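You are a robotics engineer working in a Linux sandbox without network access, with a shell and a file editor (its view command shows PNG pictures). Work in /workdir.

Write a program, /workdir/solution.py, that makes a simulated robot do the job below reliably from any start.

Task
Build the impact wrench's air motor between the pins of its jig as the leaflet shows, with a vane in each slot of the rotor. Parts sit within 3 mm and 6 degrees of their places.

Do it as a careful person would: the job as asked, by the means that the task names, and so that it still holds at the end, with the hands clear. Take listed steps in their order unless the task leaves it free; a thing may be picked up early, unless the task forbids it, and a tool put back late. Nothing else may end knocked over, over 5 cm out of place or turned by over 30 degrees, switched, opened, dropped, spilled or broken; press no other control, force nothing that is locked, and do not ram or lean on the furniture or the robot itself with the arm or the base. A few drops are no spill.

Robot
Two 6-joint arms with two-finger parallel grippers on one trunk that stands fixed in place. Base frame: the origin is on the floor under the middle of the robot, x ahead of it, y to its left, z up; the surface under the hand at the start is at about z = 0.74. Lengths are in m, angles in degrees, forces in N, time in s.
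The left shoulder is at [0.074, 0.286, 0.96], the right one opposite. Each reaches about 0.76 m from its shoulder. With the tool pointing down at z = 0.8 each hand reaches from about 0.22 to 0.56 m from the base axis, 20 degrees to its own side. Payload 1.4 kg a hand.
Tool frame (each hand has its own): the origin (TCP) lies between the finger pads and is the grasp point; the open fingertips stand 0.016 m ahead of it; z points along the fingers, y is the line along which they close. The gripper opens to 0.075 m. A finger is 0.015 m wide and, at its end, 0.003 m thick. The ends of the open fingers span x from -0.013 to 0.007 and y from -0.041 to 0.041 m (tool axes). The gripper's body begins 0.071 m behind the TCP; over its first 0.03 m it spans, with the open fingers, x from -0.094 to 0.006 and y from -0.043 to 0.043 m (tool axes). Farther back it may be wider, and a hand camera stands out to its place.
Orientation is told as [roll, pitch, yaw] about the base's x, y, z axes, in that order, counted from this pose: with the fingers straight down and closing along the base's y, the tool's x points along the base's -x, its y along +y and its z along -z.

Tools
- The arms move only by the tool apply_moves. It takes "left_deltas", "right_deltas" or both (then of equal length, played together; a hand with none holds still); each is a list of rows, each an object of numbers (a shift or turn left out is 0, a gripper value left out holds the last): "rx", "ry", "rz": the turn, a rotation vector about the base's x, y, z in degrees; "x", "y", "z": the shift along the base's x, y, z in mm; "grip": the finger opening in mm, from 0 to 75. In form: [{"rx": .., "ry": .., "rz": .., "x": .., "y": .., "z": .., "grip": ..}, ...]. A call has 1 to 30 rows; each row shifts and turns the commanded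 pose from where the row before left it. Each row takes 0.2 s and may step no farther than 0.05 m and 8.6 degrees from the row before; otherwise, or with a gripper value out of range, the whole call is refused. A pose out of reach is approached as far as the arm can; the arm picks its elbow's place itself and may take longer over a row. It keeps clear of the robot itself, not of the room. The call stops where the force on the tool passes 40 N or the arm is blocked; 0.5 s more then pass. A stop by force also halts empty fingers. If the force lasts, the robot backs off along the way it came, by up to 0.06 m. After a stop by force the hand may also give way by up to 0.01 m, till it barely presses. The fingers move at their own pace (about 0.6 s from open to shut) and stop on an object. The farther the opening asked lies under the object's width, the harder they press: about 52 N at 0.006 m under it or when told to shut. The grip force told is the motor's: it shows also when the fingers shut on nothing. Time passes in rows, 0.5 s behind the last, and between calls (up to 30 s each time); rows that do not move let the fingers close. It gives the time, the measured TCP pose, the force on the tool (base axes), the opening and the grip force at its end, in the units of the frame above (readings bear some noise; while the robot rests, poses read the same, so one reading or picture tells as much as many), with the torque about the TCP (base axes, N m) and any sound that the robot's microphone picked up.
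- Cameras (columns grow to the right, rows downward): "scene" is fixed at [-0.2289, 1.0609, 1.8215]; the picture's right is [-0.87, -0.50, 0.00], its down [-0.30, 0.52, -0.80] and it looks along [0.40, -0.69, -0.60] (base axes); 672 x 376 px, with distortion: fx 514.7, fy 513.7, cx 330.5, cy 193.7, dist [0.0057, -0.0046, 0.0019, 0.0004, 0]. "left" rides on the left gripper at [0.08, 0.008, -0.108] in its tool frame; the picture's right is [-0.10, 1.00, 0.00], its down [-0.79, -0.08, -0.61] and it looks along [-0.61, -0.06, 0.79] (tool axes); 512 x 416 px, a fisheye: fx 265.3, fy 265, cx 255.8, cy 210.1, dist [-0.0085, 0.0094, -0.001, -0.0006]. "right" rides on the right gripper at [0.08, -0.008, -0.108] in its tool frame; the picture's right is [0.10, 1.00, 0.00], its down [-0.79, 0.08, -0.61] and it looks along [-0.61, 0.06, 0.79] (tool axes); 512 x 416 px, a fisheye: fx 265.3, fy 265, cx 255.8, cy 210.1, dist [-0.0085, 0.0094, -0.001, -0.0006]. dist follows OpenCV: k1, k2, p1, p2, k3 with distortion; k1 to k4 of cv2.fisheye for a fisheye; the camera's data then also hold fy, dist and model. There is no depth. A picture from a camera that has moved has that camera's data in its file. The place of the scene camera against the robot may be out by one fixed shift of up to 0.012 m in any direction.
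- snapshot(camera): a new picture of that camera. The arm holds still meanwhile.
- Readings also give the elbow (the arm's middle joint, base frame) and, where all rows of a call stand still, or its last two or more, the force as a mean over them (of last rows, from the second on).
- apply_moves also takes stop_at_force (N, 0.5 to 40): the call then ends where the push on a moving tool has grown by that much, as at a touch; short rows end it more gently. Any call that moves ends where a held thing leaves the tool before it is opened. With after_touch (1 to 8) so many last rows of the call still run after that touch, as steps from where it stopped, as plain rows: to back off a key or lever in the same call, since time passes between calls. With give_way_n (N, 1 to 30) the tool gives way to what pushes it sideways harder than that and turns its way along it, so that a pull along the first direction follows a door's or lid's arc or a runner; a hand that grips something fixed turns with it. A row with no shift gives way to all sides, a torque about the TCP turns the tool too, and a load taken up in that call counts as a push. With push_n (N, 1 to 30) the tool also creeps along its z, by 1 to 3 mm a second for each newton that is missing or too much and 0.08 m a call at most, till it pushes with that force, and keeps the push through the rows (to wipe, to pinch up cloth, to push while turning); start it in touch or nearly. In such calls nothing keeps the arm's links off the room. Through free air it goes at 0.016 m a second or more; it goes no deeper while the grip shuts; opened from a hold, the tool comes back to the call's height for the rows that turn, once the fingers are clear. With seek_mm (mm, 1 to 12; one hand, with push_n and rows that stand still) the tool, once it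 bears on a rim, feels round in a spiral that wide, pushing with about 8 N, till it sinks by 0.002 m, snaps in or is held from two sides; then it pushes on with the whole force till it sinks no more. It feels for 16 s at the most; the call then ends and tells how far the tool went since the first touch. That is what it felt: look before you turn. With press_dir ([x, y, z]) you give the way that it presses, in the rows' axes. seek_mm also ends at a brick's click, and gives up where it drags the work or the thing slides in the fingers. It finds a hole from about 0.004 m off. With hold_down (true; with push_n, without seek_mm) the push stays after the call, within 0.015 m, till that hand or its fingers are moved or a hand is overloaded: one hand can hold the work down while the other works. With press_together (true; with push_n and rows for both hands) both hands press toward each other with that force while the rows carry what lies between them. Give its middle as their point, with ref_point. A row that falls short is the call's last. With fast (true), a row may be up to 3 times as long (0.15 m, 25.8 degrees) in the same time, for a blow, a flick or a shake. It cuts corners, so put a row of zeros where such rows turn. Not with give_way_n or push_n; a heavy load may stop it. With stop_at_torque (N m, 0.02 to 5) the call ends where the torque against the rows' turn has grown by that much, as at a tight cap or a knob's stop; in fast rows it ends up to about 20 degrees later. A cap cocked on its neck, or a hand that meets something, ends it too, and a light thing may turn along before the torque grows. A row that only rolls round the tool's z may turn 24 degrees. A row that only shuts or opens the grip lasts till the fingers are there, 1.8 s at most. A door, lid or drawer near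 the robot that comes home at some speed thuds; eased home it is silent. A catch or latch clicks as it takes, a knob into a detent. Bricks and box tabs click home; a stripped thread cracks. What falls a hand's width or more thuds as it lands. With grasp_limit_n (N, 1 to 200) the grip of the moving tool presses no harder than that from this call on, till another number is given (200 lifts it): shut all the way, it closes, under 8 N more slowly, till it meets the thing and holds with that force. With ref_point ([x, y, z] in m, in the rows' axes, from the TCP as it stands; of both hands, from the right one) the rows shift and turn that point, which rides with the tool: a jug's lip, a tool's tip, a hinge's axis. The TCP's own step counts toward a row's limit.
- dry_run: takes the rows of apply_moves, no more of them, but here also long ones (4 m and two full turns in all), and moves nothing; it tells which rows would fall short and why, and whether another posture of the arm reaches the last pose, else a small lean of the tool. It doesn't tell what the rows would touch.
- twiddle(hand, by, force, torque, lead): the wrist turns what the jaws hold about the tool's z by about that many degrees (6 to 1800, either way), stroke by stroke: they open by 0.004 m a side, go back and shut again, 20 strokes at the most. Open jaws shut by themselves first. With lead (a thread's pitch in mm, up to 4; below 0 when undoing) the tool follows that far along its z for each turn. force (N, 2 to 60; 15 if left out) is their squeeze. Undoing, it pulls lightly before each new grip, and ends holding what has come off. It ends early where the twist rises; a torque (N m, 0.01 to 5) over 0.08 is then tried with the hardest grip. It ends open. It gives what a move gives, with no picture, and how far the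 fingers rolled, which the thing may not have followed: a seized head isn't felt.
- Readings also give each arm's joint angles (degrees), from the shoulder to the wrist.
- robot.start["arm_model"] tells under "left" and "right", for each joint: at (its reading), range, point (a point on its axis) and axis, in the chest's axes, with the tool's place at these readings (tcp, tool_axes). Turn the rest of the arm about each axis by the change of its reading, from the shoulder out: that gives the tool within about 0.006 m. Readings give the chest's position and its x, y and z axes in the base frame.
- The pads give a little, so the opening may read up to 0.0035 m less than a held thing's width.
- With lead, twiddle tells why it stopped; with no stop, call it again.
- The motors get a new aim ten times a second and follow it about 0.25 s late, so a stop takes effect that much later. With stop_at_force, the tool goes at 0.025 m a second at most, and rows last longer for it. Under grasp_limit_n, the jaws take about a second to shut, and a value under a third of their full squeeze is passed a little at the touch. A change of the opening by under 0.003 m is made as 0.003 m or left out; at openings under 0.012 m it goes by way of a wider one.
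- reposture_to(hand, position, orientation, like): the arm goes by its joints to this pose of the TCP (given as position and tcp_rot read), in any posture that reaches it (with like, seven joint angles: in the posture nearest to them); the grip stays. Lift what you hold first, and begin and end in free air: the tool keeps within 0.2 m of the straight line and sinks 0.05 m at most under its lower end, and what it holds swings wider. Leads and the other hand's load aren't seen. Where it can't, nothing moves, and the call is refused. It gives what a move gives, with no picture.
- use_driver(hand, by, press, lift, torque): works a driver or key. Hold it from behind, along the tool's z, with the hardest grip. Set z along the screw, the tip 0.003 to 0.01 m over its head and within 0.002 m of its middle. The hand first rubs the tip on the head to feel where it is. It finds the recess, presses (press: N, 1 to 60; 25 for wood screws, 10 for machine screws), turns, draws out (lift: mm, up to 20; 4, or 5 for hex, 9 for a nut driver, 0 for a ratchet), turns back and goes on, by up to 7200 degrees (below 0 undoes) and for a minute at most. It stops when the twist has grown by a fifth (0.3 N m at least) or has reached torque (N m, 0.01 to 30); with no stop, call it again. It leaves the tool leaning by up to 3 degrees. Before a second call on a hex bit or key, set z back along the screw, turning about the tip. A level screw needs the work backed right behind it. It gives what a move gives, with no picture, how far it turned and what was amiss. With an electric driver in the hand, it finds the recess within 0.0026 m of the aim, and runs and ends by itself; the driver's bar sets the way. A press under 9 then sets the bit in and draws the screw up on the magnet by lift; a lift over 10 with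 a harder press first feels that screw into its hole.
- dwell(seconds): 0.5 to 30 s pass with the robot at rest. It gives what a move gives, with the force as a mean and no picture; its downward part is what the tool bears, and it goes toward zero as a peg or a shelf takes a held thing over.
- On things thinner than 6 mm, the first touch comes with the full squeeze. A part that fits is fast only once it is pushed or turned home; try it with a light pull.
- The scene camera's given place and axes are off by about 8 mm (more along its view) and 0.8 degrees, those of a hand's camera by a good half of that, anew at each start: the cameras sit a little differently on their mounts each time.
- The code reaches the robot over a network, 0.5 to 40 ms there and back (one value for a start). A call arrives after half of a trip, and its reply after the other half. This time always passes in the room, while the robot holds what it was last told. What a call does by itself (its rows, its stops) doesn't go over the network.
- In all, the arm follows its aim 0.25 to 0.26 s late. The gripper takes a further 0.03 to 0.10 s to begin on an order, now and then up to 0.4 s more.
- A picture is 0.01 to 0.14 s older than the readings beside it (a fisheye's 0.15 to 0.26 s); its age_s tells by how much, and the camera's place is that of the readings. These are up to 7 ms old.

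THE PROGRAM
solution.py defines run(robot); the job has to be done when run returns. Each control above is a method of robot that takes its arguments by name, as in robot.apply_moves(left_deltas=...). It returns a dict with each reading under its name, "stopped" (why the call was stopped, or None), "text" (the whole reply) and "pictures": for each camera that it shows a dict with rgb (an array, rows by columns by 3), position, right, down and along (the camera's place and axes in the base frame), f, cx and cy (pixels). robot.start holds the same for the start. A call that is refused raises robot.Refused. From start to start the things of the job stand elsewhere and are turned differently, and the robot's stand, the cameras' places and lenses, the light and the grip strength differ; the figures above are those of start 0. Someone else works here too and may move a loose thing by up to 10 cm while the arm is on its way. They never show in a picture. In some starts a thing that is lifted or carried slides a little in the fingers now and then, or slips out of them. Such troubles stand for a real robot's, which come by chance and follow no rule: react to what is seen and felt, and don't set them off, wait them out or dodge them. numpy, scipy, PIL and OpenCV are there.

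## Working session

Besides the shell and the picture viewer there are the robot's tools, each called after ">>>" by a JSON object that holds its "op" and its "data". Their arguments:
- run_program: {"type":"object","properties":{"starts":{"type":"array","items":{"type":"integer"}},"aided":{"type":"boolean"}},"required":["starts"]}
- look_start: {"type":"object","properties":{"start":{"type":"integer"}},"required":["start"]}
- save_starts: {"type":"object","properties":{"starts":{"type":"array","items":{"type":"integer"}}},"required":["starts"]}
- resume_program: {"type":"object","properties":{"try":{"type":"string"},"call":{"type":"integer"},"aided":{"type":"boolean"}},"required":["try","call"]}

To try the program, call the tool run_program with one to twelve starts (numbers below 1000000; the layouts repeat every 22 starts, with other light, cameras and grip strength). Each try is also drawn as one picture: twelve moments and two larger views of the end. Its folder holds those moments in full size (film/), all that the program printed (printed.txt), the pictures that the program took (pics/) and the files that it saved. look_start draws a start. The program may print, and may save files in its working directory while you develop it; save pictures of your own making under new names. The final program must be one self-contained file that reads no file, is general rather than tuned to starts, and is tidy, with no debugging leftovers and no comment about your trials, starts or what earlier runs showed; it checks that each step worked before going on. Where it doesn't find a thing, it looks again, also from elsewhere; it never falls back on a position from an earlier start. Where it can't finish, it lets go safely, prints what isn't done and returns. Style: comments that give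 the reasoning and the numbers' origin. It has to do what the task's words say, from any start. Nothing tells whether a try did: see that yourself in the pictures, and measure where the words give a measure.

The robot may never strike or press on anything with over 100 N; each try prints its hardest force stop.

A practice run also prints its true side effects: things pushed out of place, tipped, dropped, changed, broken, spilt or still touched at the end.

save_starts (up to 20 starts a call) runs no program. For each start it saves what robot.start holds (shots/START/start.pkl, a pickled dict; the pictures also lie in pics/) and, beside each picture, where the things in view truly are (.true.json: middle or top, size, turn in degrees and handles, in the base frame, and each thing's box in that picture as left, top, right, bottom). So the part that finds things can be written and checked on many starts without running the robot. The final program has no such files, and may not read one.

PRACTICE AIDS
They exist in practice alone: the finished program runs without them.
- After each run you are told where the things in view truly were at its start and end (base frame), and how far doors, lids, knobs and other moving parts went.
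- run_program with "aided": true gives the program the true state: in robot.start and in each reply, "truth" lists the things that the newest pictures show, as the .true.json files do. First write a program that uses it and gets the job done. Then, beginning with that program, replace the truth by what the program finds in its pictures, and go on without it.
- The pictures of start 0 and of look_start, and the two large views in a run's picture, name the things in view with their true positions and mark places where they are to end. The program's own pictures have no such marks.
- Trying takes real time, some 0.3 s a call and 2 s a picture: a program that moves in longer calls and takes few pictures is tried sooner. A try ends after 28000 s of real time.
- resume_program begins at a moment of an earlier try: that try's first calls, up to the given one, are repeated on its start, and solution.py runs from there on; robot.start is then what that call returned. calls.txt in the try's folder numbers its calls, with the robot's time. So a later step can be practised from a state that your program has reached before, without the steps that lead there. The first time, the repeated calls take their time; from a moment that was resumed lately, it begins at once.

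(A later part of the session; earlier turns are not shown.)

```bash
cd /workdir && cat src/10_geom.py src/20_shapes.py src/25_parts.py
```

```text
from contextlib import suppress
from functools import cached_property

import cv2
import numpy as np
from scipy.spatial import ConvexHull
from scipy.spatial.transform import Rotation

# ---------------------------------------------------------------- geometry (mm, degrees)

EX, EY, EZ = np.eye(3)


def unit(v):
    return v / np.maximum(np.linalg.norm(v, axis=-1, keepdims=True), 1e-12)


def turn(vector):
    """Rotation matrix of a rotation vector in degrees."""
    return Rotation.from_rotvec(vector, degrees=True).as_matrix()


def turn_of(matrix):
    return Rotation.from_matrix(matrix).as_rotvec(degrees=True)


def turn_onto(a, b):
    """The smallest rotation that takes direction a to direction b."""
    axis = np.cross(a, b)
    return turn(unit(axis) * np.degrees(np.arctan2(np.linalg.norm(axis), a @ b)))


def heading(v):
    return np.degrees(np.arctan2(v[1], v[0]))


def level(angle):
    """The level unit vector with this heading."""
    return np.array([np.cos(np.radians(angle)), np.sin(np.radians(angle)), 0.0])


def wrap(angle, period=360.0):
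    return (angle + period / 2) % period - period / 2


class Pose:
    """A rigid transform; `pose @ points` maps them from its own frame to its parent's."""

    def __init__(self, p=(0, 0, 0), R=np.eye(3)):
        self.p, self.R = np.array(p, float), np.array(R, float)

    def __matmul__(self, other):
        if isinstance(other, Pose):
            return Pose(self.R @ other.p + self.p, self.R @ other.R)
        return np.asarray(other, float) @ self.R.T + self.p

    def inv(self):
        return Pose(-self.R.T @ self.p, self.R.T)

    def moved(self, shift=(0, 0, 0), by=(0, 0, 0)):
        """Shifted, and turned about its own origin, both along the parent's axes."""
        return Pose(self.p + shift, turn(by) @ self.R)

    def minus(self, other):
        """The shift and the turn that lead from `other` to this pose, as six numbers."""
        return np.r_[self.p - other.p, turn_of(self.R @ other.R.T)]

    @property
    def yaw(self):
        return heading((turn_onto(self.R[:, 2], EZ) @ self.R)[:, 0])

    @property
    def tilt(self):
        return np.degrees(np.arccos(np.clip(self.R[2, 2], -1, 1)))


def upright(p, yaw=0.0):
    return Pose(p, turn(EZ * yaw))


# ---------------------------------------------------------------- shapes: edges to look for, solids that hide them and are in the way

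class Round:
    """A solid cylinder or a tube along z."""

    def __init__(self, radius, z0, z1, centre=(0, 0), bore=0.0, bore_centre=(0, 0)):
        self.radius, self.z0, self.z1, self.bore = radius, z0, z1, bore
        self.centre, self.bore_centre = np.array(centre, float), np.array(bore_centre, float)
        rims = [arc(radius, z, step=7, centre=centre) for z in np.linspace(z0, z1, int((z1 - z0) / 10) + 2)[:-1]]
        self.points = np.vstack(rims + [arc(radius, z1, step=min(7, radius / 2), centre=centre)])[:, :3]  # fingers pass closest to the top

    def gap(self, points):
        """About how far points lie outside."""
        sideways = np.linalg.norm(points[..., :2] - self.centre, axis=-1) - self.radius
        if self.bore:
            sideways = np.maximum(sideways, self.bore - np.linalg.norm(points[..., :2] - self.bore_centre, axis=-1))
        return np.maximum(sideways, np.maximum(self.z0 - points[..., 2], points[..., 2] - self.z1))

    def hides(self, points, eye, grow):
        step = eye - points

        def span(radius, centre):
            """The stretch of point + t * step that lies within this radius."""
            o, d = points[:, :2] - centre, step[:, :2]
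            a = (d * d).sum(1) + 1e-9
            mid = -(o * d).sum(1) / a
            half = mid ** 2 - ((o * o).sum(1) - radius ** 2) / a
            half = np.where(half > 0, np.sqrt(np.abs(half)), -1.0)
            return mid - half, mid + half

        dz = np.where(np.abs(step[:, 2]) < 1e-6, 1e-6, step[:, 2])
        ta, tb = (self.z0 - grow - points[:, 2]) / dz, (self.z1 + grow - points[:, 2]) / dz
        t0, t1 = span(self.radius + grow, self.centre)
        t0 = np.maximum(np.maximum(t0, np.minimum(ta, tb)), 0)
        t1 = np.minimum(np.minimum(t1, np.maximum(ta, tb)), 1)
        hit = t0 < t1
        if self.bore:
            b0, b1 = span(self.bore - grow, self.bore_centre)
            hit &= (t0 < b0) | (t1 > b1)
        return hit


class Hull:
    """The convex hull of some corners."""

    def __init__(self, corners):
        hull = ConvexHull(corners)
        self.corners, self.planes = hull.points, np.unique(hull.equations.round(6), axis=0)
        self.sides = {tuple(sorted(pair)) for face in hull.simplices for pair in zip(face, np.roll(face, 1))}

    @property
    def points(self):
        ends = self.corners[np.array(list(self.sides))]
        between = [np.linspace(a, b, min(4, int(np.linalg.norm(b - a) / 25)) + 2)[1:-1] for a, b in ends]
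        return np.vstack([self.corners] + between)

    def gap(self, points):
        return (points @ self.planes[:, :3].T + self.planes[:, 3]).max(-1)

    def hides(self, points, eye, grow):
        outside = points @ self.planes[:, :3].T + self.planes[:, 3] - grow
        rate = (eye - points) @ self.planes[:, :3].T
        t = -outside / np.where(np.abs(rate) < 1e-9, 1e-9, rate)
        return np.where(rate < 0, t, 0).max(1).clip(0) < np.where(rate >= 0, t, 1).min(1).clip(None, 1)


def block(x0, x1, y0, y1, z0, z1):
    return Hull([(x, y, z) for x in (x0, x1) for y in (y0, y1) for z in (z0, z1)])


# An edge is sampled as rows of seven numbers: a point, the edge's direction, and its kind.
# The kind tells what is known of its two sides: seen from the camera, the side to the left
# of the direction is the brighter, the bluer, ... one. (Weights of red, green and blue.)
ANY, BRIGHT, DARK, BLUE, RED, NOT_GREEN = range(6)
KINDS = unit(np.array([(0, 0, 0), (1, 1, 1), (-1, -1, -1), (-0.3, -0.7, 1), (1, -0.8, -0.2), (0.7, -1, 0.3)], np.float32))


def line(a, b, kind=ANY, step=2.0, margin=0.6):
    a, b = np.array(a, float), np.array(b, float)
    length = np.linalg.norm(b - a)
    count = max(2, int(round(length / step)))
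    s = np.linspace(margin, length - margin, count)
    return np.c_[a + np.outer(s, (b - a) / length), np.tile(np.r_[(b - a) / length, kind], (count, 1))]


def path(corners, kind=ANY, step=2.0):
    return np.vstack([line(a, b, kind, step) for a, b in zip(corners, corners[1:])])


def rectangle(x0, x1, y0, y1, z, kind=ANY, step=2.0):
    """Counter-clockwise from above, so that the kind tells of the inside; likewise for arcs."""
    return path([(x0, y0, z), (x1, y0, z), (x1, y1, z), (x0, y1, z), (x0, y0, z)], kind, step)


def arc(radius, z, kind=ANY, first=0.0, last=360.0, step=2.0, centre=(0, 0)):
    count = max(3, int(np.radians(last - first) * radius / step))
    a = np.radians(first + (last - first) * (np.arange(count) + 0.5) / count)
    c, s = np.cos(a), np.sin(a)
    return np.c_[centre[0] + radius * c, centre[1] + radius * s, z + 0 * a, -s, c, 0 * a, kind + 0 * a]


def flanks(radius, z0, z1, eye, kind=ANY, step=2.0, centre=(0, 0)):
    """The two outlines of a cylinder's side as seen from `eye`."""
    to_eye = eye[:2] - centre
    distance = np.linalg.norm(to_eye)
    if distance < 1.2 * radius:
        return np.zeros((0, 7))
    spread = np.degrees(np.arccos(radius / distance))
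    left, right = (np.r_[centre, 0] + radius * level(heading(to_eye) + side * spread) for side in (-1, 1))
    return np.vstack([line(left + EZ * z1, left + EZ * z0, kind, step), line(right + EZ * z0, right + EZ * z1, kind, step)])


def placed(edges, pose):
    return np.c_[pose @ edges[:, :3], edges[:, 3:6] @ pose.R.T, edges[:, 6]]


def on_table(shape, pose):
    """The pose raised or lowered till the shape rests on the table."""
    return pose.moved(-EZ * (pose @ shape.points)[:, 2].min())


def spun(edges, angles):
    """Copies of some edges, turned about z."""
    return np.vstack([placed(edges, upright((0, 0, 0), a)) for a in angles])


# ---------------------------------------------------------------- the things, as measured in close-up pictures
# Each stands upright in its own frame, with the origin in the middle of its underside.

def facing(eye, radius, centre=(0, 0)):
    """The headings between which a cylinder's side faces the eye."""
    to_eye = eye[:2] - centre
    spread = np.degrees(np.arccos(min(0.99, radius / max(np.linalg.norm(to_eye), 1e-6))))
    return heading(to_eye) - spread, heading(to_eye) + spread


def off_slots(edges, count, half_width):
    """Without the samples that fall into one of `count` radial slots, the first of which lies along x."""
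    angle = wrap(np.degrees(np.arctan2(edges[:, 1], edges[:, 0])), 360 / count)
    return edges[np.hypot(edges[:, 0], edges[:, 1]) * np.abs(np.sin(np.radians(angle))) > half_width + 0.5]


class Shape:
    """`solids` make up a thing's body. `outline` gives the edges that stay put when a round thing
    turns about its axis, `marks` those that go round with it; it looks the same every SYMMETRY degrees."""
    SYMMETRY = None

    @cached_property
    def points(self):
        return np.vstack([solid.points for solid in self.solids])

    def gap(self, points):
        return np.min([solid.gap(points) for solid in self.solids], axis=0)

    def edges(self, eye):
        return np.vstack([self.outline(eye), self.marks(eye)])

    def steepness(self, eye):
        """The sine of the angle at which the eye looks down on the top."""
        return unit(eye - EZ * self.HEIGHT)[2]


class Only(Shape):
    """A shape with some of its edges."""

    def __init__(self, shape, edges):
        self.solids, self.edges = shape.solids, edges


class Hand(Shape):
    """The gripper in the tool frame, at one opening; `whole` adds what its own camera never sees."""

    def __init__(self, opening, whole=False):
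        self.half = opening / 2
        self.solids = [block(-98, 8, -62, 62, -140, -55)]
        for side in (1, -1):
            ends = [(6.5, 16, 2.7), (-6.5, 16, 2.7), (6.5, -10, 7.2), (-26, -10, 7.2)]
            roots = [(6.5, -10, 7.2), (-26, -10, 7.2), (6.5, -50, 23.5), (-58, -37, 18), (6.5, -62, 23.5), (-88, -62, 23.5)]
            for corners in (ends, roots):
                self.solids.append(Hull([(x, side * (self.half + y), z) for x, z, thick in corners for y in (0, thick)]))
        if whole:
            camera = Pose((80, 0, -108), turn(EY * -37.6)) @ block(-16, 16, -26, 26, -30, 5).corners
            self.solids += [Hull(np.vstack([camera, block(0, 8, -26, 26, -150, -120).corners])), block(-85, -5, -40, 40, -240, -140)]

    def edges(self, eye):
        """The fingers' outlines: their outer edge on the camera's side, the tip, and the far edge of the pad."""
        outer = [(6.5, 22.1, -46), (6.5, 7.2, -10), (6.5, 2.65, 15.8), (6.5, 0.45, 15.8)]
        inner = [(-7.0, 0.45, 15), (-20, 0.45, 0), (-33, 0.45, -20)]
        return np.vstack([path([(x, side * (self.half + y), z) for x, y, z in corners[::side]], DARK)
                          for side in (1, -1) for corners in (outer, inner)])


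class Jig(Shape):
    """The blue plate with its seat; the two pins stand on the y axis. FOOT and BRIM are where its chamfered edges show."""
    NAME = "jig"
    HALF_X, HALF_Y, FOOT, BASE = 42.2, 50.15, 1.4, 5.8
    SEAT_R, BRIM, SEAT, HOLE_R = 29.1, 14.5, 16.0, 6.8
    SCREW_X, SCREW_Y, SCREW_Z, SCREW_R = 34.2, 42.25, 8.7, 3.9
    LABEL_0, LABEL_1, LABEL_Y = -40.5, -30.8, 26.3
    PIN_Y, PIN_R, PIN_TOP = 25.6, 1.85, 84.5

    def __init__(self):
        self.solids = [block(-self.HALF_X, self.HALF_X, -self.HALF_Y, self.HALF_Y, 0, self.BASE),
                       Round(self.SEAT_R, 0, self.BRIM, bore=self.HOLE_R)]
        self.solids += [Round(self.PIN_R, 0, self.PIN_TOP, (0, y)) for y in (-self.PIN_Y, self.PIN_Y)]

    def edges(self, eye):
        rim = rectangle(-self.HALF_X, self.HALF_X, -self.HALF_Y, self.HALF_Y, self.FOOT, BLUE, 2.5)
        rim[np.cross(rim[:, 3:6], eye - rim[:, :3])[:, 2] > 0, 2] = self.BASE  # far sides show their upper edge
        out = [rim, rectangle(self.LABEL_0, self.LABEL_1, -self.LABEL_Y, self.LABEL_Y, self.BASE, BRIGHT, 2.5),
               arc(self.SEAT_R, self.BRIM, step=3), arc(self.HOLE_R, self.BRIM, DARK)]
        out += [arc(self.SCREW_R, self.SCREW_Z, BRIGHT, centre=(a * self.SCREW_X, b * self.SCREW_Y))
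                for a in (-1, 1) for b in (-1, 1)]
        out += [flanks(self.PIN_R, self.SEAT + 2, self.PIN_TOP - 3, eye, step=2.5, centre=(0, y))
                for y in (-self.PIN_Y, self.PIN_Y)]
        return np.vstack(out)


class Ring(Shape):
    """What the end plates and the cylinder share: a round outside with two notches on the x axis.
    RADIUS is where the chamfered rims show, LIP where the notches' edges do."""
    RADIUS, LIP, NOTCH_R, NOTCH_HALF = 27.0, 27.45, 23.0, 2.5
    SYMMETRY, BORE_AT = 180, (0.0, 0.0)

    def __init__(self):
        self.solids = [Round(self.RADIUS, 0, self.HEIGHT, bore=self.BORE, bore_centre=self.BORE_AT)]

    def outline(self, eye):
        first, last = facing(eye, self.RADIUS)
        rim = [arc(self.RADIUS, self.HEIGHT, self.SHOULDER, first, last), arc(self.RADIUS, 0, self.FOOT, first, last),
               arc(self.RADIUS, self.HEIGHT, self.BACK, last, first + 360), flanks(self.RADIUS, 0, self.HEIGHT, eye, self.FOOT)]
        rim = off_slots(np.vstack(rim), 2, self.NOTCH_HALF)
        return np.vstack([rim, self.face()]) if self.steepness(eye) > 0.17 else rim  # a glancing view shows no details of the top

    def marks(self, eye):
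        r, y, z = self.NOTCH_R, self.NOTCH_HALF, self.HEIGHT
        x = np.sqrt(self.LIP ** 2 - y ** 2)
        notch = [path([(x, y, z), (r, y, z), (r, -y, z), (x, -y, z)], self.NOTCH, 0.9),
                 line((x, y, 0), (x, y, z), self.NOTCH), line((x, -y, z), (x, -y, 0), self.NOTCH)]
        return spun(np.vstack(notch), (0, 180))


class BlackPlate(Ring):
    NAME, HEIGHT, BORE, LIP = "black end plate", 11.5, 4.9, 27.0
    BACK, SHOULDER, FOOT, NOTCH = DARK, BRIGHT, DARK, ANY
    SHRUNK = 0.98  # at a glancing view it mirrors its surroundings all along its outline, and looks this much smaller

    def __init__(self):
        self.solids = [Round(self.SHRUNK * self.RADIUS, 0, self.HEIGHT, bore=self.BORE)]

    def face(self):
        return arc(self.BORE, self.HEIGHT, step=1.5)

    def edges(self, eye):
        edges, middle = super().edges(eye), EZ * self.HEIGHT / 2
        edges[:, :3] = middle + (edges[:, :3] - middle) * np.interp(self.steepness(eye), [0.14, 0.38], [self.SHRUNK, 1])
        return edges


class BronzePlate(Ring):
    NAME, HEIGHT, BORE, SEAL_IN, SEAL_OUT = "bronze end plate", 12.0, 5.75, 8.14, 12.13
    BACK, SHOULDER, FOOT, NOTCH = NOT_GREEN, BRIGHT, NOT_GREEN, DARK

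    def face(self):
        return np.vstack([arc(self.BORE, self.HEIGHT, DARK), arc(self.SEAL_IN, self.HEIGHT, BRIGHT),
                          arc(self.SEAL_OUT, self.HEIGHT, DARK)])


class Cylinder(Ring):
    """Its bore is off the middle, so that the rotor touches the thick wall."""
    NAME, HEIGHT, BORE, BORE_AT, SYMMETRY = "cylinder", 40.0, 21.15, (0.0, 3.0), 360
    BACK, SHOULDER, FOOT, NOTCH = ANY, BRIGHT, DARK, DARK

    def face(self):
        return np.zeros((0, 7))

    def marks(self, eye):
        return np.vstack([super().marks(eye), arc(self.BORE, self.HEIGHT - 0.5, DARK, centre=self.BORE_AT),
                          arc(self.BORE, 0, BRIGHT, centre=self.BORE_AT)])


class Rotor(Shape):
    """The origin is under the slotted body; the stub hangs below it, the splined shaft stands on it."""
    NAME, SYMMETRY = "rotor", 60
    RADIUS, HEIGHT, SLOT_R, SLOT_HALF = 18.0, 40.0, 6.4, 1.85
    SHAFT_R, SHAFT_TOP, STUB_R, STUB = 5.0, 60.6, 4.5, 11.0

    def __init__(self):
        self.solids = [Round(self.RADIUS, 0, self.HEIGHT), Round(self.SHAFT_R, 0, self.SHAFT_TOP),
                       Round(self.STUB_R, -self.STUB, 0)]

    def ends(self, eye):
        return np.vstack([flanks(self.SHAFT_R - 0.3, self.HEIGHT, self.SHAFT_TOP, eye), arc(self.SHAFT_R, self.SHAFT_TOP, step=1.5),
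                          flanks(self.STUB_R, -self.STUB, 0, eye), arc(self.STUB_R, -self.STUB, step=1.5)])

    def rims(self):
        return off_slots(np.vstack([arc(self.RADIUS, self.HEIGHT), arc(self.RADIUS, 0)]), 6, self.SLOT_HALF)

    def outline(self, eye):
        return np.vstack([self.rims(), flanks(self.RADIUS, 0, self.HEIGHT, eye), self.ends(eye)])

    def edges(self, eye):
        """Without the flanks: they mirror what is behind them, and the nearest slot would be taken for them."""
        return np.vstack([self.rims(), self.ends(eye), self.marks(eye)])

    def marks(self, eye):
        r, y, z = self.SLOT_R, self.SLOT_HALF, self.HEIGHT
        x = np.sqrt(self.RADIUS ** 2 - y ** 2)
        mouth = lambda height: [(x, y, height), (r, y, height), (r, -y, height), (x, -y, height)]
        # An end face shows its slots the less, the more glancing the view; the lower one lies in the shade.
        slot = [line((x, y, 0), (x, y, z), ANY), line((x, -y, z), (x, -y, 0), ANY)]
        steepness = self.steepness(eye)
        if steepness > 0.2:
            slot.append(path(mouth(z), DARK, max(1.2, 0.22 / steepness ** 2)))
        elif unit(eye)[2] < -0.4:
            slot.append(path(mouth(0)[::-1], ANY, 4))
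        slots = spun(np.vstack(slot), range(0, 360, 60))
        # A slot seen from the side is too narrow to show both of its edges.
        aslant = (unit(slots[:, :2]) * unit(eye[:2] - slots[:, :2])).sum(1) < 0.35
        return slots[~(aslant & (np.abs(slots[:, 5]) > 0.5))]


class Vane(Shape):
    """Wide along x, thin along y."""
    NAME = "vane"
    HALF_X, HALF_Y, HEIGHT = 5.5, 1.5, 40.0

    def __init__(self):
        self.solids = [block(-self.HALF_X, self.HALF_X, -self.HALF_Y, self.HALF_Y, 0, self.HEIGHT)]

    def edges(self, eye):
        return box_outline((self.HALF_X, self.HALF_Y, self.HEIGHT), eye, RED, 1.2)


def box_outline(size, eye, kind, step):
    """The edges of a box (half length, half width, height) at which a seen face meets an unseen one."""
    half, middle = np.array(size) * [1, 1, 0.5], EZ * size[2] / 2
    seen = lambda normal: normal @ (eye - middle) > np.abs(normal) @ half
    out = []
    for front in np.vstack([np.eye(3), -np.eye(3)]):
        for back in np.vstack([np.eye(3), -np.eye(3)]):
            if front @ back == 0 and seen(front) and not seen(back):
                along = np.cross(front, back)
                out.append(line(middle + (front + back - along) * half, middle + (front + back + along) * half, kind, step))
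    return np.vstack(out)


class Rack(Shape):
    """The wooden block: six slots that hold a vane each, wide along x, and a hole for the rotor's stub.
    With `vanes`, the vanes in these slots count as part of it."""
    NAME = "rack"
    HALF_X, HALF_Y, HEIGHT, HOLE = 52.0, 82.0, 18.0, (0.0, 48.0)
    SLOTS = [np.array([x, y, 4.0]) for x in (35, 0, -35) for y in (-62, -17)]

    def __init__(self, vanes=()):
        self.vanes = vanes
        self.solids = [block(-self.HALF_X, self.HALF_X, -self.HALF_Y, self.HALF_Y, 0, self.HEIGHT)]
        self.solids += [Hull(Vane().solids[0].corners + slot) for slot in vanes]

    def edges(self, eye):
        top = rectangle(-self.HALF_X, self.HALF_X, -self.HALF_Y, self.HALF_Y, self.HEIGHT, BRIGHT, 4)
        near = np.cross(top[:, 3:6], eye - top[:, :3])[:, 2] < 0
        vanes = [placed(Vane().edges(eye - slot), Pose(slot))[::2] for slot in self.vanes]
        return np.vstack([box_outline((self.HALF_X, self.HALF_Y, self.HEIGHT), eye, RED, 4), top[near], *vanes])


class Leaflet(Shape):
    """The card behind the jig, which leans back by 27 degrees. Others stand in a row with it, so it is
    taken as a long wall; the origin lies on its front foot."""
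    NAME = "leaflet"

    def __init__(self):
        self.solids = [Hull([(x, y, z) for x, z in ((0, 0), (135, 265), (150, 0)) for y in (-450, 650)])]

    def edges(self, eye):
        return line(EY * 170, EY * -110, NOT_GREEN, 3)
```

```bash
cd /workdir && cat src/30_view.py src/40_chain.py; awk 'length>130 {c++} END {print c}' src/*.py; awk 'length>120 {c++} END {print c}' src/*.py; awk 'length>140 {print FILENAME": "FNR": "length}' src/*.py; which black ruff flake8 pyflakes yapf autopep8
```

```text
# ---------------------------------------------------------------- pictures

class View:
    """One picture of a hand camera (a fisheye), and the camera's pose."""

    def __init__(self, picture):
        self.rgb = np.asarray(picture["rgb"]).astype(np.float32)
        # The square root evens out the contrast of edges in dark and in bright places.
        self.tone = cv2.GaussianBlur(16 * np.sqrt(self.rgb + 8), (0, 0), 0.7)
        self.slopes = [cv2.Sobel(self.tone, -1, *d, scale=0.125) for d in ((1, 0), (0, 1))]
        self.focal = np.array([picture["f"], picture.get("fy", picture["f"])], float)
        self.middle = np.array([picture["cx"], picture["cy"]], float)
        self.lens = np.r_[np.asarray(picture["dist"], float)[3::-1], 1.0]
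        axes = np.column_stack([picture["right"], picture["down"], picture["along"]])
        self.told = Pose(1000 * np.asarray(picture["position"]), Rotation.from_matrix(axes).as_matrix())
        self.pose, self.tool, self.hand, self.anchored = self.told, None, [], False

    def place(self, tool, mount, carried):
        """Sets where the tool was; `carried` lists the (shape, pose) of what rode on it."""
        self.tool, self.pose = tool, tool @ mount
        self.hand = [(shape, tool @ pose) for shape, pose in carried]

    @cached_property
    def colours(self):
        """Logarithms of red to green, of blue to green, and of green, each counted from the green table's.
        That takes out the light and the camera's cast."""
        red, green, blue = np.log(cv2.GaussianBlur(self.rgb, (0, 0), 0.8) + 6).transpose(2, 0, 1)
        colours = np.stack([red - green, blue - green, green], -1)
        lit = colours[green > np.median(green)]
        greenness = -np.maximum(lit[:, 0], lit[:, 1])
        return colours - np.median(lit[greenness > np.percentile(greenness, 80)], axis=0)

    def pixels(self, points):
        q = (points - self.pose.p) @ self.pose.R
        r = np.maximum(np.hypot(q[..., 0], q[..., 1]), 1e-9)
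        angle = np.arctan2(r, q[..., 2])
        return q[..., :2] * (angle * np.polyval(self.lens, angle ** 2) / r)[..., None] * self.focal + self.middle

    def rays(self, pixels):
        q = (np.asarray(pixels, float) - self.middle) / self.focal
        r = np.maximum(np.linalg.norm(q, axis=-1), 1e-9)
        angle = r
        for _ in range(4):
            angle = r / np.polyval(self.lens, angle ** 2)
        return np.concatenate([q * (np.sin(angle) / r)[..., None], np.cos(angle)[..., None]], -1) @ self.pose.R.T

    def shows(self, pixels, margin=4):
        """Inside the frame, and inside the lens's image circle (275 px across its radius)."""
        height, width = self.rgb.shape[:2]
        return ((pixels > margin).all(-1) & (pixels < np.array([width, height]) - 1 - margin).all(-1)
                & (np.linalg.norm(pixels - self.middle, axis=-1) < 272 - margin))

    def sample(self, image, pixels):
        flat = pixels.reshape(len(pixels), -1, 2).astype(np.float32)
        values = cv2.remap(image, flat, None, cv2.INTER_CUBIC, borderMode=cv2.BORDER_REPLICATE)
        return values.reshape(pixels.shape[:-1] + image.shape[2:])

    def trace(self, edges):
        """Where edges lie in the picture, and the unit vector from each toward its left side."""
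        at = self.pixels(edges[:, :3])
        along = unit(self.pixels(edges[:, :3] + 0.1 * edges[:, 3:6]) - at)
        return at, along[:, ::-1] * [1, -1]

    def per_mm(self, points, directions):
        """How many pixels each point moves along its direction in the picture for 1 mm along x, y and z."""
        at = self.pixels(points)
        return np.column_stack([((self.pixels(points + 0.1 * e) - at) * directions).sum(1) for e in (EX, EY, EZ)]) / 0.1

    def find_edges(self, at, across, kinds, reach):
        """How far across (px) the nearest clear edge lies from each place, and its contrast."""
        offsets = np.arange(-reach - 1.5, reach + 1.6, 0.5)
        grid = at[:, None] + offsets[None, :, None] * across[:, None]
        along = (across[:, ::-1] * [-1, 1])[:, None]
        profile = sum(self.sample(self.tone, grid + s * along) for s in (-1, 0, 1)) / 3
        slope = contrast(profile[:, 2:] - profile[:, :-2], kinds)
        before, here, after = slope[:, :-2], slope[:, 1:-1], slope[:, 2:]
        offsets = offsets[2:-2]
        merit = np.where((here >= before) & (here > after), here / (here + 10), 0)
        merit = merit * np.exp(-0.5 * (offsets / (0.7 * reach + 0.3)) ** 2)
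        best = (np.arange(len(at)), merit.argmax(1))
        bend = np.maximum(2 * here[best] - before[best] - after[best], 1e-6)
        fine = np.clip((after[best] - before[best]) / (2 * bend), -0.5, 0.5)
        return offsets[best[1]] + 0.5 * fine, np.where(merit[best] > 0, here[best], 0)


def pixels_for(view, point, length):
    """About how many pixels a length spans at this point."""
    return int(np.clip(view.focal[0] * length / np.linalg.norm(point - view.pose.p), 5, 32))


def contrast(change, kinds):
    """How much of a change of colour (edges first, colours last) is of each edge's kind."""
    shape = (-1,) + (1,) * (change.ndim - 2)
    signed = (change * KINDS[kinds.astype(int)].reshape(shape + (3,))).sum(-1)
    return np.where(kinds.reshape(shape) == ANY, np.linalg.norm(change, axis=-1), np.maximum(signed, 0))


def hidden(points, eye, things, grow):
    """Which points one of the (shape, pose) things hides from `eye`."""
    out = np.zeros(len(points), bool)
    for shape, pose in things:
        back = pose.inv()
        local, local_eye = back @ points, back @ eye
        for solid in shape.solids:
            out |= solid.hides(local, local_eye, grow)
    return out


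def visible_edges(view, shape, pose, others=()):
    """The edges of a shape (in its own frame) that the camera should see."""
    edges = shape.edges(pose.inv() @ view.pose.p)
    points = pose @ edges[:, :3]
    keep = view.shows(view.pixels(points)) & ~hidden(points, view.pose.p, [(shape, pose)], -0.3)
    # Other things are taken a little larger, so that their outlines are not mistaken for this one's.
    keep &= ~hidden(points, view.pose.p, view.hand + list(others), 0.8)
    return edges[keep]


def edge_equations(view, edges, origin, reach):
    """For edges placed in the room: how far (px) the picture wants each moved, how the six
    numbers of a move about `origin` do that, and how clear each edge is (0 to 1)."""
    at, across = view.trace(edges)
    offset, strength = view.find_edges(at, across, edges[:, 6], reach)
    slope = view.per_mm(edges[:, :3], across)
    rows = np.c_[slope, np.radians(np.cross(edges[:, :3] - origin, slope))]
    return offset, rows, strength ** 2 / (strength ** 2 + 3.0 ** 2)


def covariance(spread):
    """Of a pose, from six deviations along the room's axes (or a covariance already)."""
    return np.diag(np.square(spread, dtype=float)) if np.ndim(spread) == 1 else spread


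def along(shift, by):
    """The covariance of a pose that may be off by this move."""
    return np.outer(np.r_[shift, by], np.r_[shift, by])


class Fit:
    """A pose found in a picture. `score` is the share of the expected edges that were there,
    `count` how many were expected, `information` the inverse covariance that they give."""

    def __init__(self, pose, score=0.0, count=0, information=np.zeros((6, 6))):
        self.pose, self.score, self.count, self.information = pose, score, count, information


def fit(views, shape, pose, spread, others=(), reaches=(4, 3, 2, 1.5, 1.2), expected=None):
    """Moves a shape till its edges lie on those of a view, or of a list of views.

    `spread` tells how far it may lie from `expected`.
    """
    expected = expected or pose
    prior = np.linalg.inv(covariance(spread))
    for reach in reaches:
        sights = [(view, placed(visible_edges(view, shape, pose, others), pose)) for view in np.atleast_1d(views)]
        equations = [edge_equations(view, edges, pose.p, reach) for view, edges in sights if len(edges) >= 8]
        if not equations:
            return Fit(pose)
        offset, rows, clear = (np.concatenate(parts) for parts in zip(*equations))
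        pull, step = prior @ expected.minus(pose), np.zeros(6)
        for scale in (0.6, 0.4, 0.3, 0.3):
            weight = clear / (1 + ((offset - rows @ step) / (scale * reach)) ** 2) ** 2
            # Neighbouring samples err together, so each counts as if good to 1 px only.
            information = rows.T @ (rows * weight[:, None])
            step = np.linalg.solve(information + prior, rows.T @ (weight * offset) + pull)
        pose = pose.moved(step[:3], step[3:])
    score = np.mean(clear * np.exp(-0.5 * ((offset - rows @ step) / 0.6) ** 2))
    return Fit(pose, score, len(rows), information)


def edge_merits(view, shape, pose, others, radius):
    """How well a shape's edges match when they are shifted in the picture by up to `radius` px (rows, columns), and their middle."""
    edges = placed(visible_edges(view, shape, pose, others), pose)
    if len(edges) < 8:
        return np.zeros((1, 1), np.float32), pose.p
    edges = edges[::max(1, len(edges) // 150)]
    at, across = view.trace(edges)
    gx, gy = view.slopes
    steps = np.arange(-radius, radius + 1)
    u = np.clip(np.round(at[:, 0, None, None]).astype(int) + steps[None, None, :], 0, gx.shape[1] - 1)
    v = np.clip(np.round(at[:, 1, None, None]).astype(int) + steps[None, :, None], 0, gx.shape[0] - 1)
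    nx, ny = (across[:, k, None, None, None].astype(np.float32) for k in (0, 1))
    su, sv = gx[v, u], gy[v, u]
    with_it, against = contrast(su * nx + sv * ny, edges[:, 6]), np.linalg.norm(su * ny - sv * nx, axis=3)
    return (np.maximum(with_it - against, 0) / (with_it + 4)).mean(0), edges[:, :3].mean(0)


def slide_to_edges(view, shape, pose, spread, others, radius, keep):
    """The best few poses among those that differ from `pose` by a shift in the picture, with their merits."""
    merit, middle = edge_merits(view, shape, pose, others, radius)
    peaks = np.argwhere(merit == cv2.dilate(merit, np.ones((5, 5))))
    peaks = peaks[np.argsort(-merit[tuple(peaks.T)])[:keep]]
    rays = view.rays(view.pixels(middle) + peaks[:, ::-1] - len(merit) // 2)
    # Along each ray, the place that the spread makes likeliest.
    weighted = np.linalg.solve(covariance(spread)[:3, :3], rays.T).T
    distances = weighted @ (middle - view.pose.p) / (weighted * rays).sum(1)
    return [Fit(pose.moved(view.pose.p + distance * ray - middle), merit[tuple(peak)]) for distance, ray, peak in zip(distances, rays, peaks)]


def slide_in_views(views, shape, pose):
    """The pose shifted, by up to 24 mm sideways and 12 mm in height, to where its edges match best in all these views."""
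    steps = np.arange(-24, 25, 1.5)
    shifts, total = np.stack(np.meshgrid(steps, steps, steps[8:-8]), -1).reshape(-1, 3), 0
    for view in views:
        merit, middle = edge_merits(view, shape, pose, (), pixels_for(view, pose.p, 28))
        at = np.round(view.pixels(middle + shifts) - view.pixels(middle)).astype(int) + len(merit) // 2
        # The views agree to about 1 mm only.
        merit = np.pad(cv2.dilate(merit, np.ones((3, 3))), 1)
        total = total + merit[tuple(np.clip(at + 1, 0, len(merit) - 1).T[::-1])]
    return Fit(pose.moved(shifts[total.argmax()]), total.max() / len(views))


def best(fits):
    return max(fits, key=lambda found: found.score, default=Fit(Pose()))


def ranked(fits, count):
    return sorted(fits, key=lambda found: -found.score)[:count]


def search(view, shape, poses, spread, others=(), radius=12, keep=2):
    """The best fit that starts within `radius` px of one of these poses."""
    starts = [start for pose in poses for start in slide_to_edges(view, shape, pose, spread, others, radius, keep)]
    rough = [fit(view, shape, start.pose, spread, others, (4, 2.5, 1.5)) for start in ranked(starts, 6)]
    return best(fit(view, shape, found.pose, spread, others, (2.5, 1.5, 1.2, 1.2)) for found in ranked(rough, 3))


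def spin_to_marks(view, shape, pose, others, within=180.0, keep=2):
    """The best few of the poses that differ from `pose` by a turn about the shape's axis."""
    within = min(within, shape.SYMMETRY / 2)
    poses = [pose @ upright((0, 0, 0), angle) for angle in np.arange(-within, within, 3.0)]
    marks = [placed(shape.marks(turned.inv() @ view.pose.p), turned) for turned in poses]
    edges, owner = np.vstack(marks), np.repeat(np.arange(len(poses)), [len(some) for some in marks])
    seen = view.shows(view.pixels(edges[:, :3])) & ~hidden(edges[:, :3], view.pose.p, view.hand + list(others), 0.8)
    seen &= np.concatenate([~hidden(some[:, :3], view.pose.p, [(shape, turned)], -0.3) for some, turned in zip(marks, poses)])
    if not seen.any():
        return [pose]
    offset, strength = view.find_edges(*view.trace(edges[seen]), edges[seen, 6], 2)
    there = strength / (strength + 6) * np.exp(-0.5 * (offset / 1.2) ** 2)
    merit = np.bincount(owner[seen], there, len(poses)) / (np.bincount(owner[seen], minlength=len(poses)) + 10)
    peaks = np.flatnonzero((merit >= np.roll(merit, 1)) & (merit >= np.roll(merit, -1)))
    return [poses[k] for k in peaks[np.argsort(-merit[peaks])[:keep]]]


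def locate(view, shape, poses, spread, others=(), radius=12, within=180.0):
    """Like `search`; a round thing may also be turned about its axis by up to `within`."""
    if not shape.SYMMETRY:
        return search(view, shape, poses, spread, others, radius)
    rough = search(view, Only(shape, shape.outline), poses, spread, others, radius)
    if rough.score < 0.3:
        return rough
    spread = covariance(spread) + along(np.zeros(3), 5 * rough.pose.R[:, 2])
    return best(fit(view, shape, pose, spread, others, (2.5, 2, 1.5, 1.2, 1.2))
                for pose in spin_to_marks(view, shape, rough.pose, others, within))


def measure_mount(picture, told):
    """Where a hand's camera truly sits in the tool frame, from the outlines of the open fingers.

    It is off by some millimetres and tenths of a degree. The fingers are tried at several distances,
    since their two edges are easily mixed up.
    """
    view, hand = View(picture), Hand(OPEN)
    view.pose, hand.solids = told, []
    spread = [4, 4, 4, 0.45, 0.45, 0.45]
    starts = [start for depth in (-10, -5, 0, 5, 10)
              for start in slide_to_edges(view, hand, Pose(depth * told.R[:, 2]), spread, (), 30, 1)]
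    found = best(fit(view, hand, start.pose, spread, (), (6, 4, 3, 2, 1.5, 1.2), Pose()) for start in starts)
    return Fit(found.pose.inv() @ told, found.score)


class Plan:
    """What some views show of the level plane at one height, as a map with 2 mm cells.

    `test` picks out colours; `marked` tells for each cell what share of the views that see it show
    such a colour. A view doesn't see a cell if its line of sight meets something that is known.
    """
    CELL = 2.0

    def __init__(self, views, corner, size, height, known, test):
        x, y = np.meshgrid(*(np.arange(low, low + length, self.CELL) for low, length in zip(corner, size)), indexing="ij")
        self.points = np.stack([x, y, height + 0 * x], -1)
        seeing, marking = np.zeros(x.shape), np.zeros(x.shape)
        for view in views:
            eye, pixels = view.pose.p, view.pixels(self.points)
            feet = eye + (self.points[::2, ::2] - eye) * eye[2] / max(eye[2] - height, 1)
            covered = hidden(feet.reshape(-1, 3), eye, view.hand + known, 2.5).reshape(feet.shape[:2])
            seen = view.shows(pixels) & ~covered.repeat(2, 0).repeat(2, 1)[:len(x), :x.shape[1]]
            seeing += seen
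            marking += seen & test(*np.moveaxis(view.sample(view.colours, pixels), -1, 0))
        self.seen, self.marked = seeing > 0, marking / np.maximum(seeing, 1)

    def at(self, cells, points):
        index = np.round((points[..., :2] - self.points[0, 0, :2]) / self.CELL).astype(int)
        return cells[tuple(np.moveaxis(np.clip(index, 0, np.array(cells.shape) - 1), -1, 0))]

    def share(self, kernel):
        """How much of what is seen of a kernel around each cell is marked; mostly unseen counts as little."""
        weights = (kernel / kernel.sum()).astype(np.float32)
        total = lambda cells: cv2.filter2D(cells.astype(np.float32), -1, weights, borderType=cv2.BORDER_CONSTANT)
        return total(self.marked) / np.maximum(total(self.seen), 0.45)

    def spots(self, shape, yaws, count):
        """Poses on the table at which a shape's footprint is marked and a band around it is not, the clearest first."""
        reach = self.CELL * (np.linalg.norm(shape.points[:, :2], axis=1).max() // self.CELL + 8)
        steps = np.arange(-reach, reach + 1, self.CELL)
        around = np.stack(np.meshgrid(steps, steps, [2.0], indexing="ij"), -1)[:, :, 0]
        gaps = [Hull(shape.points).gap(upright((0, 0, 0), -yaw) @ around) for yaw in yaws]
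        merits = np.array([self.share(gap < 0) - 1.3 * self.share((gap > 2) & (gap < 14)) for gap in gaps])
        merit = cv2.GaussianBlur(merits.max(0), (0, 0), 1.5)
        peaks = np.argwhere((merit == cv2.dilate(merit, np.ones((21, 21)))) & (merit > 0.08))
        return [upright(self.points[i, j] * [1, 1, 0], yaws[merits[:, i, j].argmax()])
                for i, j in peaks[np.argsort(-merit[tuple(peaks.T)])[:count]]]

# ---------------------------------------------------------------- an arm's joints

def angle_about(axis, a, b):
    """The angle from a to b about an axis that is square to both."""
    return np.degrees(np.arctan2((np.cross(a, b) * axis).sum(-1), (a * b).sum(-1)))


class Chain:
    """The arm as the robot tells it: a waist, three parallel joints (shoulder, elbow, wrist),
    a sideways joint, and the tool's roll, whose axes meet."""
    # Close to a straight elbow (14 degrees) the tool lies centimetres from where it is read.
    LEAST_ELBOW = 30.0

    def __init__(self, model, chest):
        used = [0, 1, 3, 4, 5, 6]  # the model lists a seventh joint that these arms lack
        mirrored = np.sign(model["axis"][0][2])  # the left arm counts three of its joints the other way
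        signs = np.array([mirrored, 1, 1, 1, mirrored, mirrored])[:, None]
        self.at = np.array(model["at"])[used] * signs[:, 0]
        self.low, self.high = np.sort(np.array(model["range"])[used] * signs).T
        self.low[2] = self.LEAST_ELBOW
        self.points = chest @ (1000 * np.array(model["point"])[used])
        self.axes = unit(np.array(model["axis"])[used] * signs) @ chest.R.T
        self.tool = chest @ Pose(1000 * np.array(model["tcp"]), Rotation.from_matrix(np.transpose(model["tool_axes"])).as_matrix())
        waist, shoulder, elbow, wrist, sideways, roll = self.points
        centre = roll + (sideways - roll) @ self.axes[5] * self.axes[5]
        self.centre = self.tool.inv() @ centre
        self.shoulder = np.linalg.norm((shoulder - waist)[:2]), shoulder[2]
        self.links = np.linalg.norm([elbow - shoulder, wrist - elbow, centre - wrist], axis=1)
        self.zero = self.at - self._angles(self.tool.p, self.tool.R)

    def forward(self, joints):
        """The tool's pose, and a point on each joint's axis with its direction."""
        pose, points, axes = Pose(), [], []
        for point, axis, R in zip(self.points, self.axes, turn(self.axes * (joints - self.at)[:, None])):
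            points.append(pose @ point)
            axes.append(pose.R @ axis)
            pose = pose @ Pose(point - R @ point, R)
        return pose @ self.tool, np.array(points), np.array(axes)

    def _angles(self, p, R):
        upper, fore, drop = self.links
        centre = p + R @ self.centre - self.points[0] * [1, 1, 0]
        outward = unit(centre * [1, 1, 0])
        across = np.cross(EZ, outward)
        sideways = unit(np.cross(across, R[..., 2]))
        down = np.cross(sideways, across)
        span = centre - drop * down - outward * self.shoulder[0] - EZ * self.shoulder[1]
        length = np.linalg.norm(span, axis=-1)
        bend = np.arccos(np.clip((length ** 2 - upper ** 2 - fore ** 2) / (2 * upper * fore), -1, 1))
        shoulder = angle_about(across, EZ, span) - np.degrees(np.arctan2(fore * np.sin(bend), upper + fore * np.cos(bend)))
        wrist = angle_about(across, -EZ, down) - shoulder - np.degrees(bend)
        return np.stack([angle_about(EZ, EX, outward), shoulder, np.degrees(bend), wrist,
                         angle_about(sideways, down, R[..., 2]), angle_about(R[..., 2], sideways, R[..., 0])], -1)

    def inverse(self, p, R):
        """The joint angles for one tool pose or for many; a pose too far away gets a straight elbow."""
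        middle = (self.low + self.high) / 2
        return middle + wrap(self.zero + self._angles(p, R) - middle)

    def room(self, joints):
        """How many degrees are left to the nearest end of a joint's range."""
        return np.minimum(joints - self.low, self.high - joints).min(-1)
30
78
src/30_view.py: 198: 142
src/60_find.py: 183: 145
src/70_bench.py: 231: 141
src/70_bench.py: 276: 141
src/80_moves.py: 83: 142
src/80_moves.py: 173: 150
src/90_job.py: 86: 151
src/90_job.py: 204: 146
src/90_job.py: 250: 151
src/90_job.py: 252: 148which: no black in (/usr/local/sbin:/usr/local/bin:/usr/sbin:/usr/bin:/sbin:/bin)
which: no ruff in (/usr/local/sbin:/usr/local/bin:/usr/sbin:/usr/bin:/sbin:/bin)
which: no flake8 in (/usr/local/sbin:/usr/local/bin:/usr/sbin:/usr/bin:/sbin:/bin)
which: no pyflakes in (/usr/local/sbin:/usr/local/bin:/usr/sbin:/usr/bin:/sbin:/bin)
which: no yapf in (/usr/local/sbin:/usr/local/bin:/usr/sbin:/usr/bin:/sbin:/bin)
which: no autopep8 in (/usr/local/sbin:/usr/local/bin:/usr/sbin:/usr/bin:/sbin:/bin)
```

```bash
cd /workdir && cp -r src tmp/src_053 && awk 'length>120 {print FILENAME":"FNR":"$0}' src/*.py
```

```text
src/20_shapes.py:2:# ---------------------------------------------------------------- shapes: edges to look for, solids that hide them and are in the way
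src/20_shapes.py:11:        self.points = np.vstack(rims + [arc(radius, z1, step=min(7, radius / 2), centre=centre)])[:, :3]  # fingers pass closest to the top
src/20_shapes.py:76:KINDS = unit(np.array([(0, 0, 0), (1, 1, 1), (-1, -1, -1), (-0.3, -0.7, 1), (1, -0.8, -0.2), (0.7, -1, 0.3)], np.float32))
src/20_shapes.py:111:    return np.vstack([line(left + EZ * z1, left + EZ * z0, kind, step), line(right + EZ * z0, right + EZ * z1, kind, step)])
src/25_parts.py:53:            roots = [(6.5, -10, 7.2), (-26, -10, 7.2), (6.5, -50, 23.5), (-58, -37, 18), (6.5, -62, 23.5), (-88, -62, 23.5)]
src/25_parts.py:55:                self.solids.append(Hull([(x, side * (self.half + y), z) for x, z, thick in corners for y in (0, thick)]))
src/25_parts.py:58:            self.solids += [Hull(np.vstack([camera, block(0, 8, -26, 26, -150, -120).corners])), block(-85, -5, -40, 40, -240, -140)]
src/25_parts.py:69:    """The blue plate with its seat; the two pins stand on the y axis. FOOT and BRIM are where its chamfered edges show."""
src/25_parts.py:106:               arc(self.RADIUS, self.HEIGHT, self.BACK, last, first + 360), flanks(self.RADIUS, 0, self.HEIGHT, eye, self.FOOT)]
src/25_parts.py:108:        return np.vstack([rim, self.face()]) if self.steepness(eye) > 0.17 else rim  # a glancing view shows no details of the top
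src/25_parts.py:168:        return np.vstack([flanks(self.SHAFT_R - 0.3, self.HEIGHT, self.SHAFT_TOP, eye), arc(self.SHAFT_R, self.SHAFT_TOP, step=1.5),
src/25_parts.py:219:                out.append(line(middle + (front + back - along) * half, middle + (front + back + along) * half, kind, step))
src/30_view.py:173:    """How well a shape's edges match when they are shifted in the picture by up to `radius` px (rows, columns), and their middle."""
src/30_view.py:198:    return [Fit(pose.moved(view.pose.p + distance * ray - middle), merit[tuple(peak)]) for distance, ray, peak in zip(distances, rays, peaks)]
src/30_view.py:202:    """The pose shifted, by up to 24 mm sideways and 12 mm in height, to where its edges match best in all these views."""
src/30_view.py:236:    seen &= np.concatenate([~hidden(some[:, :3], view.pose.p, [(shape, turned)], -0.3) for some, turned in zip(marks, poses)])
src/30_view.py:282:        x, y = np.meshgrid(*(np.arange(low, low + length, self.CELL) for low, length in zip(corner, size)), indexing="ij")
src/40_chain.py:24:        self.tool = chest @ Pose(1000 * np.array(model["tcp"]), Rotation.from_matrix(np.transpose(model["tool_axes"])).as_matrix())
src/40_chain.py:51:        shoulder = angle_about(across, EZ, span) - np.degrees(np.arctan2(fore * np.sin(bend), upper + fore * np.cos(bend)))
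src/50_arm.py:89:        self.chain = Chain(start["arm_model"][side], Pose(1000 * np.array(start["chest position"]), np.transpose(start["chest axes"])))
src/50_arm.py:178:            aim = Pose(first.p + share * (last.p - first.p), self.chain.forward(ends[0] + share * (ends[1] - ends[0]))[0].R)
src/50_arm.py:182:        # In free air the tool trails its aim by 3 mm at most. More shows that a row fell short, and the robot went on from there.
src/60_find.py:39:    return best(trusted(search(view, Jig(), [spot.moved(by=EZ * yaw) for yaw in (-7, 0, 7)], [20, 20, 12, 3, 3, 20]), 150)
src/60_find.py:51:        return [spot for height in (4, 22) for spot in Plan(views, *WORK_AREA, height, screens, vane_red).spots(shape, [0], 4)
src/60_find.py:92:    quarters = [rectangle(*sorted((10 * a, 46 * a)), *sorted((15 * b, 76 * b)), shape.HEIGHT) for a in (-1, 1) for b in (-1, 1)]
src/60_find.py:96:    redness = lambda pose: sum(colour_at(view, pose @ line((x, y, 22), (x, y, 42))[:, :3])[0] for x, y, _ in shape.SLOTS)
src/60_find.py:129:        turns = [np.eye(3)] + [turn(tilt * level(way)) for tilt in (15, 30, 45) for way in np.arange(0, 360, 900 / tilt)]
src/60_find.py:130:    if isinstance(shape, Cylinder):  # its ends are alike: the one toward the robot is taken for the top; it rolls onto its thick wall
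src/60_find.py:143:    """Whether a thing at this pose touches something and its core is sunk into nothing, as far as a first sighting tells."""
src/60_find.py:162:        score = np.mean([sum(one.score * one.count for one in some) / (sum(one.count for one in some) + 8) for some in fits])
src/60_find.py:167:        poses = [found.pose for found in ranked([fit(views, rough, start.pose, spread, known, (5, 4, 3, 2.5)) for start in starts], count)]
src/60_find.py:169:            poses = [turned for pose in poses[:2] for view in views for turned in spin_to_marks(view, shape, pose, known, keep=1)]
src/60_find.py:176:    for _ in range(2 if found.score > 0.3 else 0):  # a fit stops at the first edges that it meets; a nudge may lead on to the right ones
src/60_find.py:177:        nudged = [found.pose @ middle @ Pose(R=turn(angle * axis)) @ middle.inv() for axis in (EX, EY, EZ) for angle in (-8, 8)]
src/60_find.py:183:    """Flat, on its edge, on its end, or back in a slot of the rack. Its ends are alike: the top is taken to point about as the spot's z does."""
src/60_find.py:187:        resting = lambda point, R: on_table(shape, Pose(point - R @ middle, R)).moved(EZ * (ground(point, known) - sunk))
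src/60_find.py:188:        starts = [slide_in_views(views, shape, resting(spot.p, turn(EZ * (heading(spot.R[:, 2]) + way)) @ R)) for way in range(0, 180, 10)]
src/60_find.py:213:    return view.shows(view.pixels(points)).all() and not hidden(points + EZ * 0.5, view.pose.p, view.hand + known, 0.4).any()
src/70_bench.py:51:        return [(thing.shape, thing.pose) for thing in self.things if thing.pose and not thing.grip and thing not in but]
src/70_bench.py:75:        if arm.travelled or np.hypot(*tool.p[:2]) < 60:  # from afar, the jig tells a small step less well than the joints do
src/70_bench.py:83:        """Corrects a view's pose, which may be off by `error` mm, by the jig in it, or else by the cylinder that sits in that."""
src/70_bench.py:87:            found = search(view, anchor.shape, [pose], spread, self.known(anchor), pixels_for(view, pose.p, 1.5 * error))
src/70_bench.py:107:        """Finds a thing anew within about `error` mm and `within` degrees of its last place; tells whether it was there."""
src/70_bench.py:117:        if pose.tilt > 10:  # one picture doesn't tell how far off a fallen thing is, nor how it slopes along the line of sight
src/70_bench.py:138:        pose, spread, others = upright(thing.seat, thing.pose.yaw if thing.pose else 0), [1, 1, 0.4, 0.2, 0.2, 4], self.known(thing)
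src/70_bench.py:150:        found = search(view, vane.shape, [pose], [1, 1, 0.7, 0.5, 0.5, 1], self.known(vane), pixels_for(view, pose.p, 3))
src/70_bench.py:224:        """Goes from place to place. A part that has fallen on the jig or the rack leaves no blob, so these are searched too."""
src/70_bench.py:231:            places.sort(key=lambda place: np.linalg.norm((place[0].p - thing.last.p)[:2]) + 60 * all(place[0] is not spot for spot in spots))
src/70_bench.py:265:        free = cv2.filter2D(taken.astype(np.float32), -1, (np.hypot(*np.meshgrid(steps, steps)) <= radius).astype(np.float32)) < 8
src/70_bench.py:276:        yaws, leans, back, aside = (grid.ravel() for grid in np.meshgrid(range(-100, 101, 10), range(0, 51, 10), (0, 40, 110), (-40, 0, 40)))
src/70_bench.py:278:        p = point * [1, 1, 0] + EZ * (OVER_ALL + 18) + back[:, None] * (attitude(yaws, 0) @ EX) + aside[:, None] * R[..., 1]
src/70_bench.py:280:        apart = np.min([np.abs(wrap(sights - heading(point - view.pose.p))) for view in before] + [60 + 0 * yaws], axis=0)
src/70_bench.py:297:            ease[some] = np.minimum(room[some], 15) + np.min([self.leeway(hand, p[some], R[some], obstacles) for hand in hands], axis=0)
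src/80_moves.py:41:    grasps.worth -= 0.2 * np.maximum(np.abs(wrap(grasps.yaw, 180)) - 40, 0)  # a notch shows best when it faces the camera
src/80_moves.py:58:    First by the body; a rotor then by the shaft, for when its body lies against something; last from aslant, which reaches farther."""
src/80_moves.py:83:    """The yaws count from the way that its lower end points. It may be only 3 mm high, so the fingertips are pressed onto what it lies on."""
src/80_moves.py:112:        merits = grasps.worth + self.rate(arm, thing, grasps, starts, which & (grasps.worth > -np.inf), [grasps.opening], grasps.lift + 10)
src/80_moves.py:114:        return merits - [40 * hidden(start @ eyes, start @ (EZ * thing.shape.HEIGHT), self.known(thing), 0) for start in starts]
src/80_moves.py:118:        return self.rate(arm, thing, grasps, goals, which, [grasps.width, grasps.release], 40 if thing.holder is self.jig else lift)
src/80_moves.py:136:            onward = np.maximum(onward, (self.taking(arm, thing, later_grasps, stops, setting > -np.inf) + setting).max(1))
src/80_moves.py:173:            grip = view.tool.moved(EZ * ((thing.pose @ thing.shape.points)[:, 2].min() - (view.tool @ Hand(0).points)[:, 2].min())).inv() @ thing.pose
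src/80_moves.py:228:        arm.move(*(base.pose @ target @ upright((x, y, 0), yaw) @ arm.held.grip.inv() for x, y, yaw in steps), pace=4, turning=2)
src/90_job.py:7:# A vane is let go at one of these depths, as the shaft and the pins allow; at the last, the fingertips are just over the rotor.
src/90_job.py:76:        """A rotor that was being turned stays in the jig; a vane, which would fall over on the table, goes back into the rack."""
src/90_job.py:86:                self.put_in(move, self.rack, rim.moved(EZ * 25), [(self.enter, rim, (0.6, 0.3), crosswise, lengthwise), (self.seat, Pose(thing.seat))])
src/90_job.py:119:        spots = self.free_spots(42, -EX * 130, 10 if stays else 4) if lies else [part.pose.p] + self.free_spots(42, part.pose.p, 2)
src/90_job.py:120:        stops = [on_table(part.shape, Pose(spot, turn(EZ * yaw) @ flat) @ Pose(-EZ * part.shape.HEIGHT / 2)).moved(EZ * 9 * on_edge)
src/90_job.py:156:        self.put_in(move, self.jig, rim.moved(EZ * 12), [(self.enter, rim, (0.6, 0.6), twist, spiral), (self.seat, move.goal)])
src/90_job.py:162:        move = self.fetch(self.rotor, shaft_grasps, [upright(self.rotor.seat, yaw) for yaw in yaws], 8 * (yaws % 60 == WAYS[0]))
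src/90_job.py:179:        # The vanes creep outward the less, the brisker the turn. They trail askew; a little too far and back straightens them.
src/90_job.py:198:        grasps = vane_grasps(35 if abs(wrap(way - 90, 180)) < 30 else 50)  # from the side, a low hand hides too much of the rotor
src/90_job.py:204:        for _, _, way, slot in sorted((turns(way, slot) + self.setbacks[way], WAYS.index(way), way, slot) for way in WAYS for slot in self.empty):
src/90_job.py:239:        self.put_in(move, rotor, rim.moved(EZ * 25), [(self.enter, rim, (min(play, 1), 0.3), *patterns), (self.seat, rim.moved(-EZ * 13)),
src/90_job.py:240:                                                     (self.lower, goal.moved(-1.5 * level(slot)))])  # so that it surely meets the hub
src/90_job.py:246:        and brings it upright by leaning forward. A finger then goes between it and the shaft, so it needs a roomy slot."""
src/90_job.py:250:        rims = [upright((0, 0, 0), slot) @ upright((Rotor.SLOT_R + Vane.HALF_X + 0.7 * room_in_slot(way), 0, Rotor.HEIGHT), flip) for flip in (0, 180)]
src/90_job.py:252:        move = self.fetch(vane, lambda pose: lying_vane_grasps(pose, [180], [-30], [-13]), [base @ rim.moved(-EZ * VANE_DEPTHS[0]) for rim in rims])
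src/90_job.py:256:        self.put_in(move, rotor, rim.moved(EZ * 25), [(self.enter, rim, (1, 0.6), crosswise, lengthwise), (self.seat, goal)])
```

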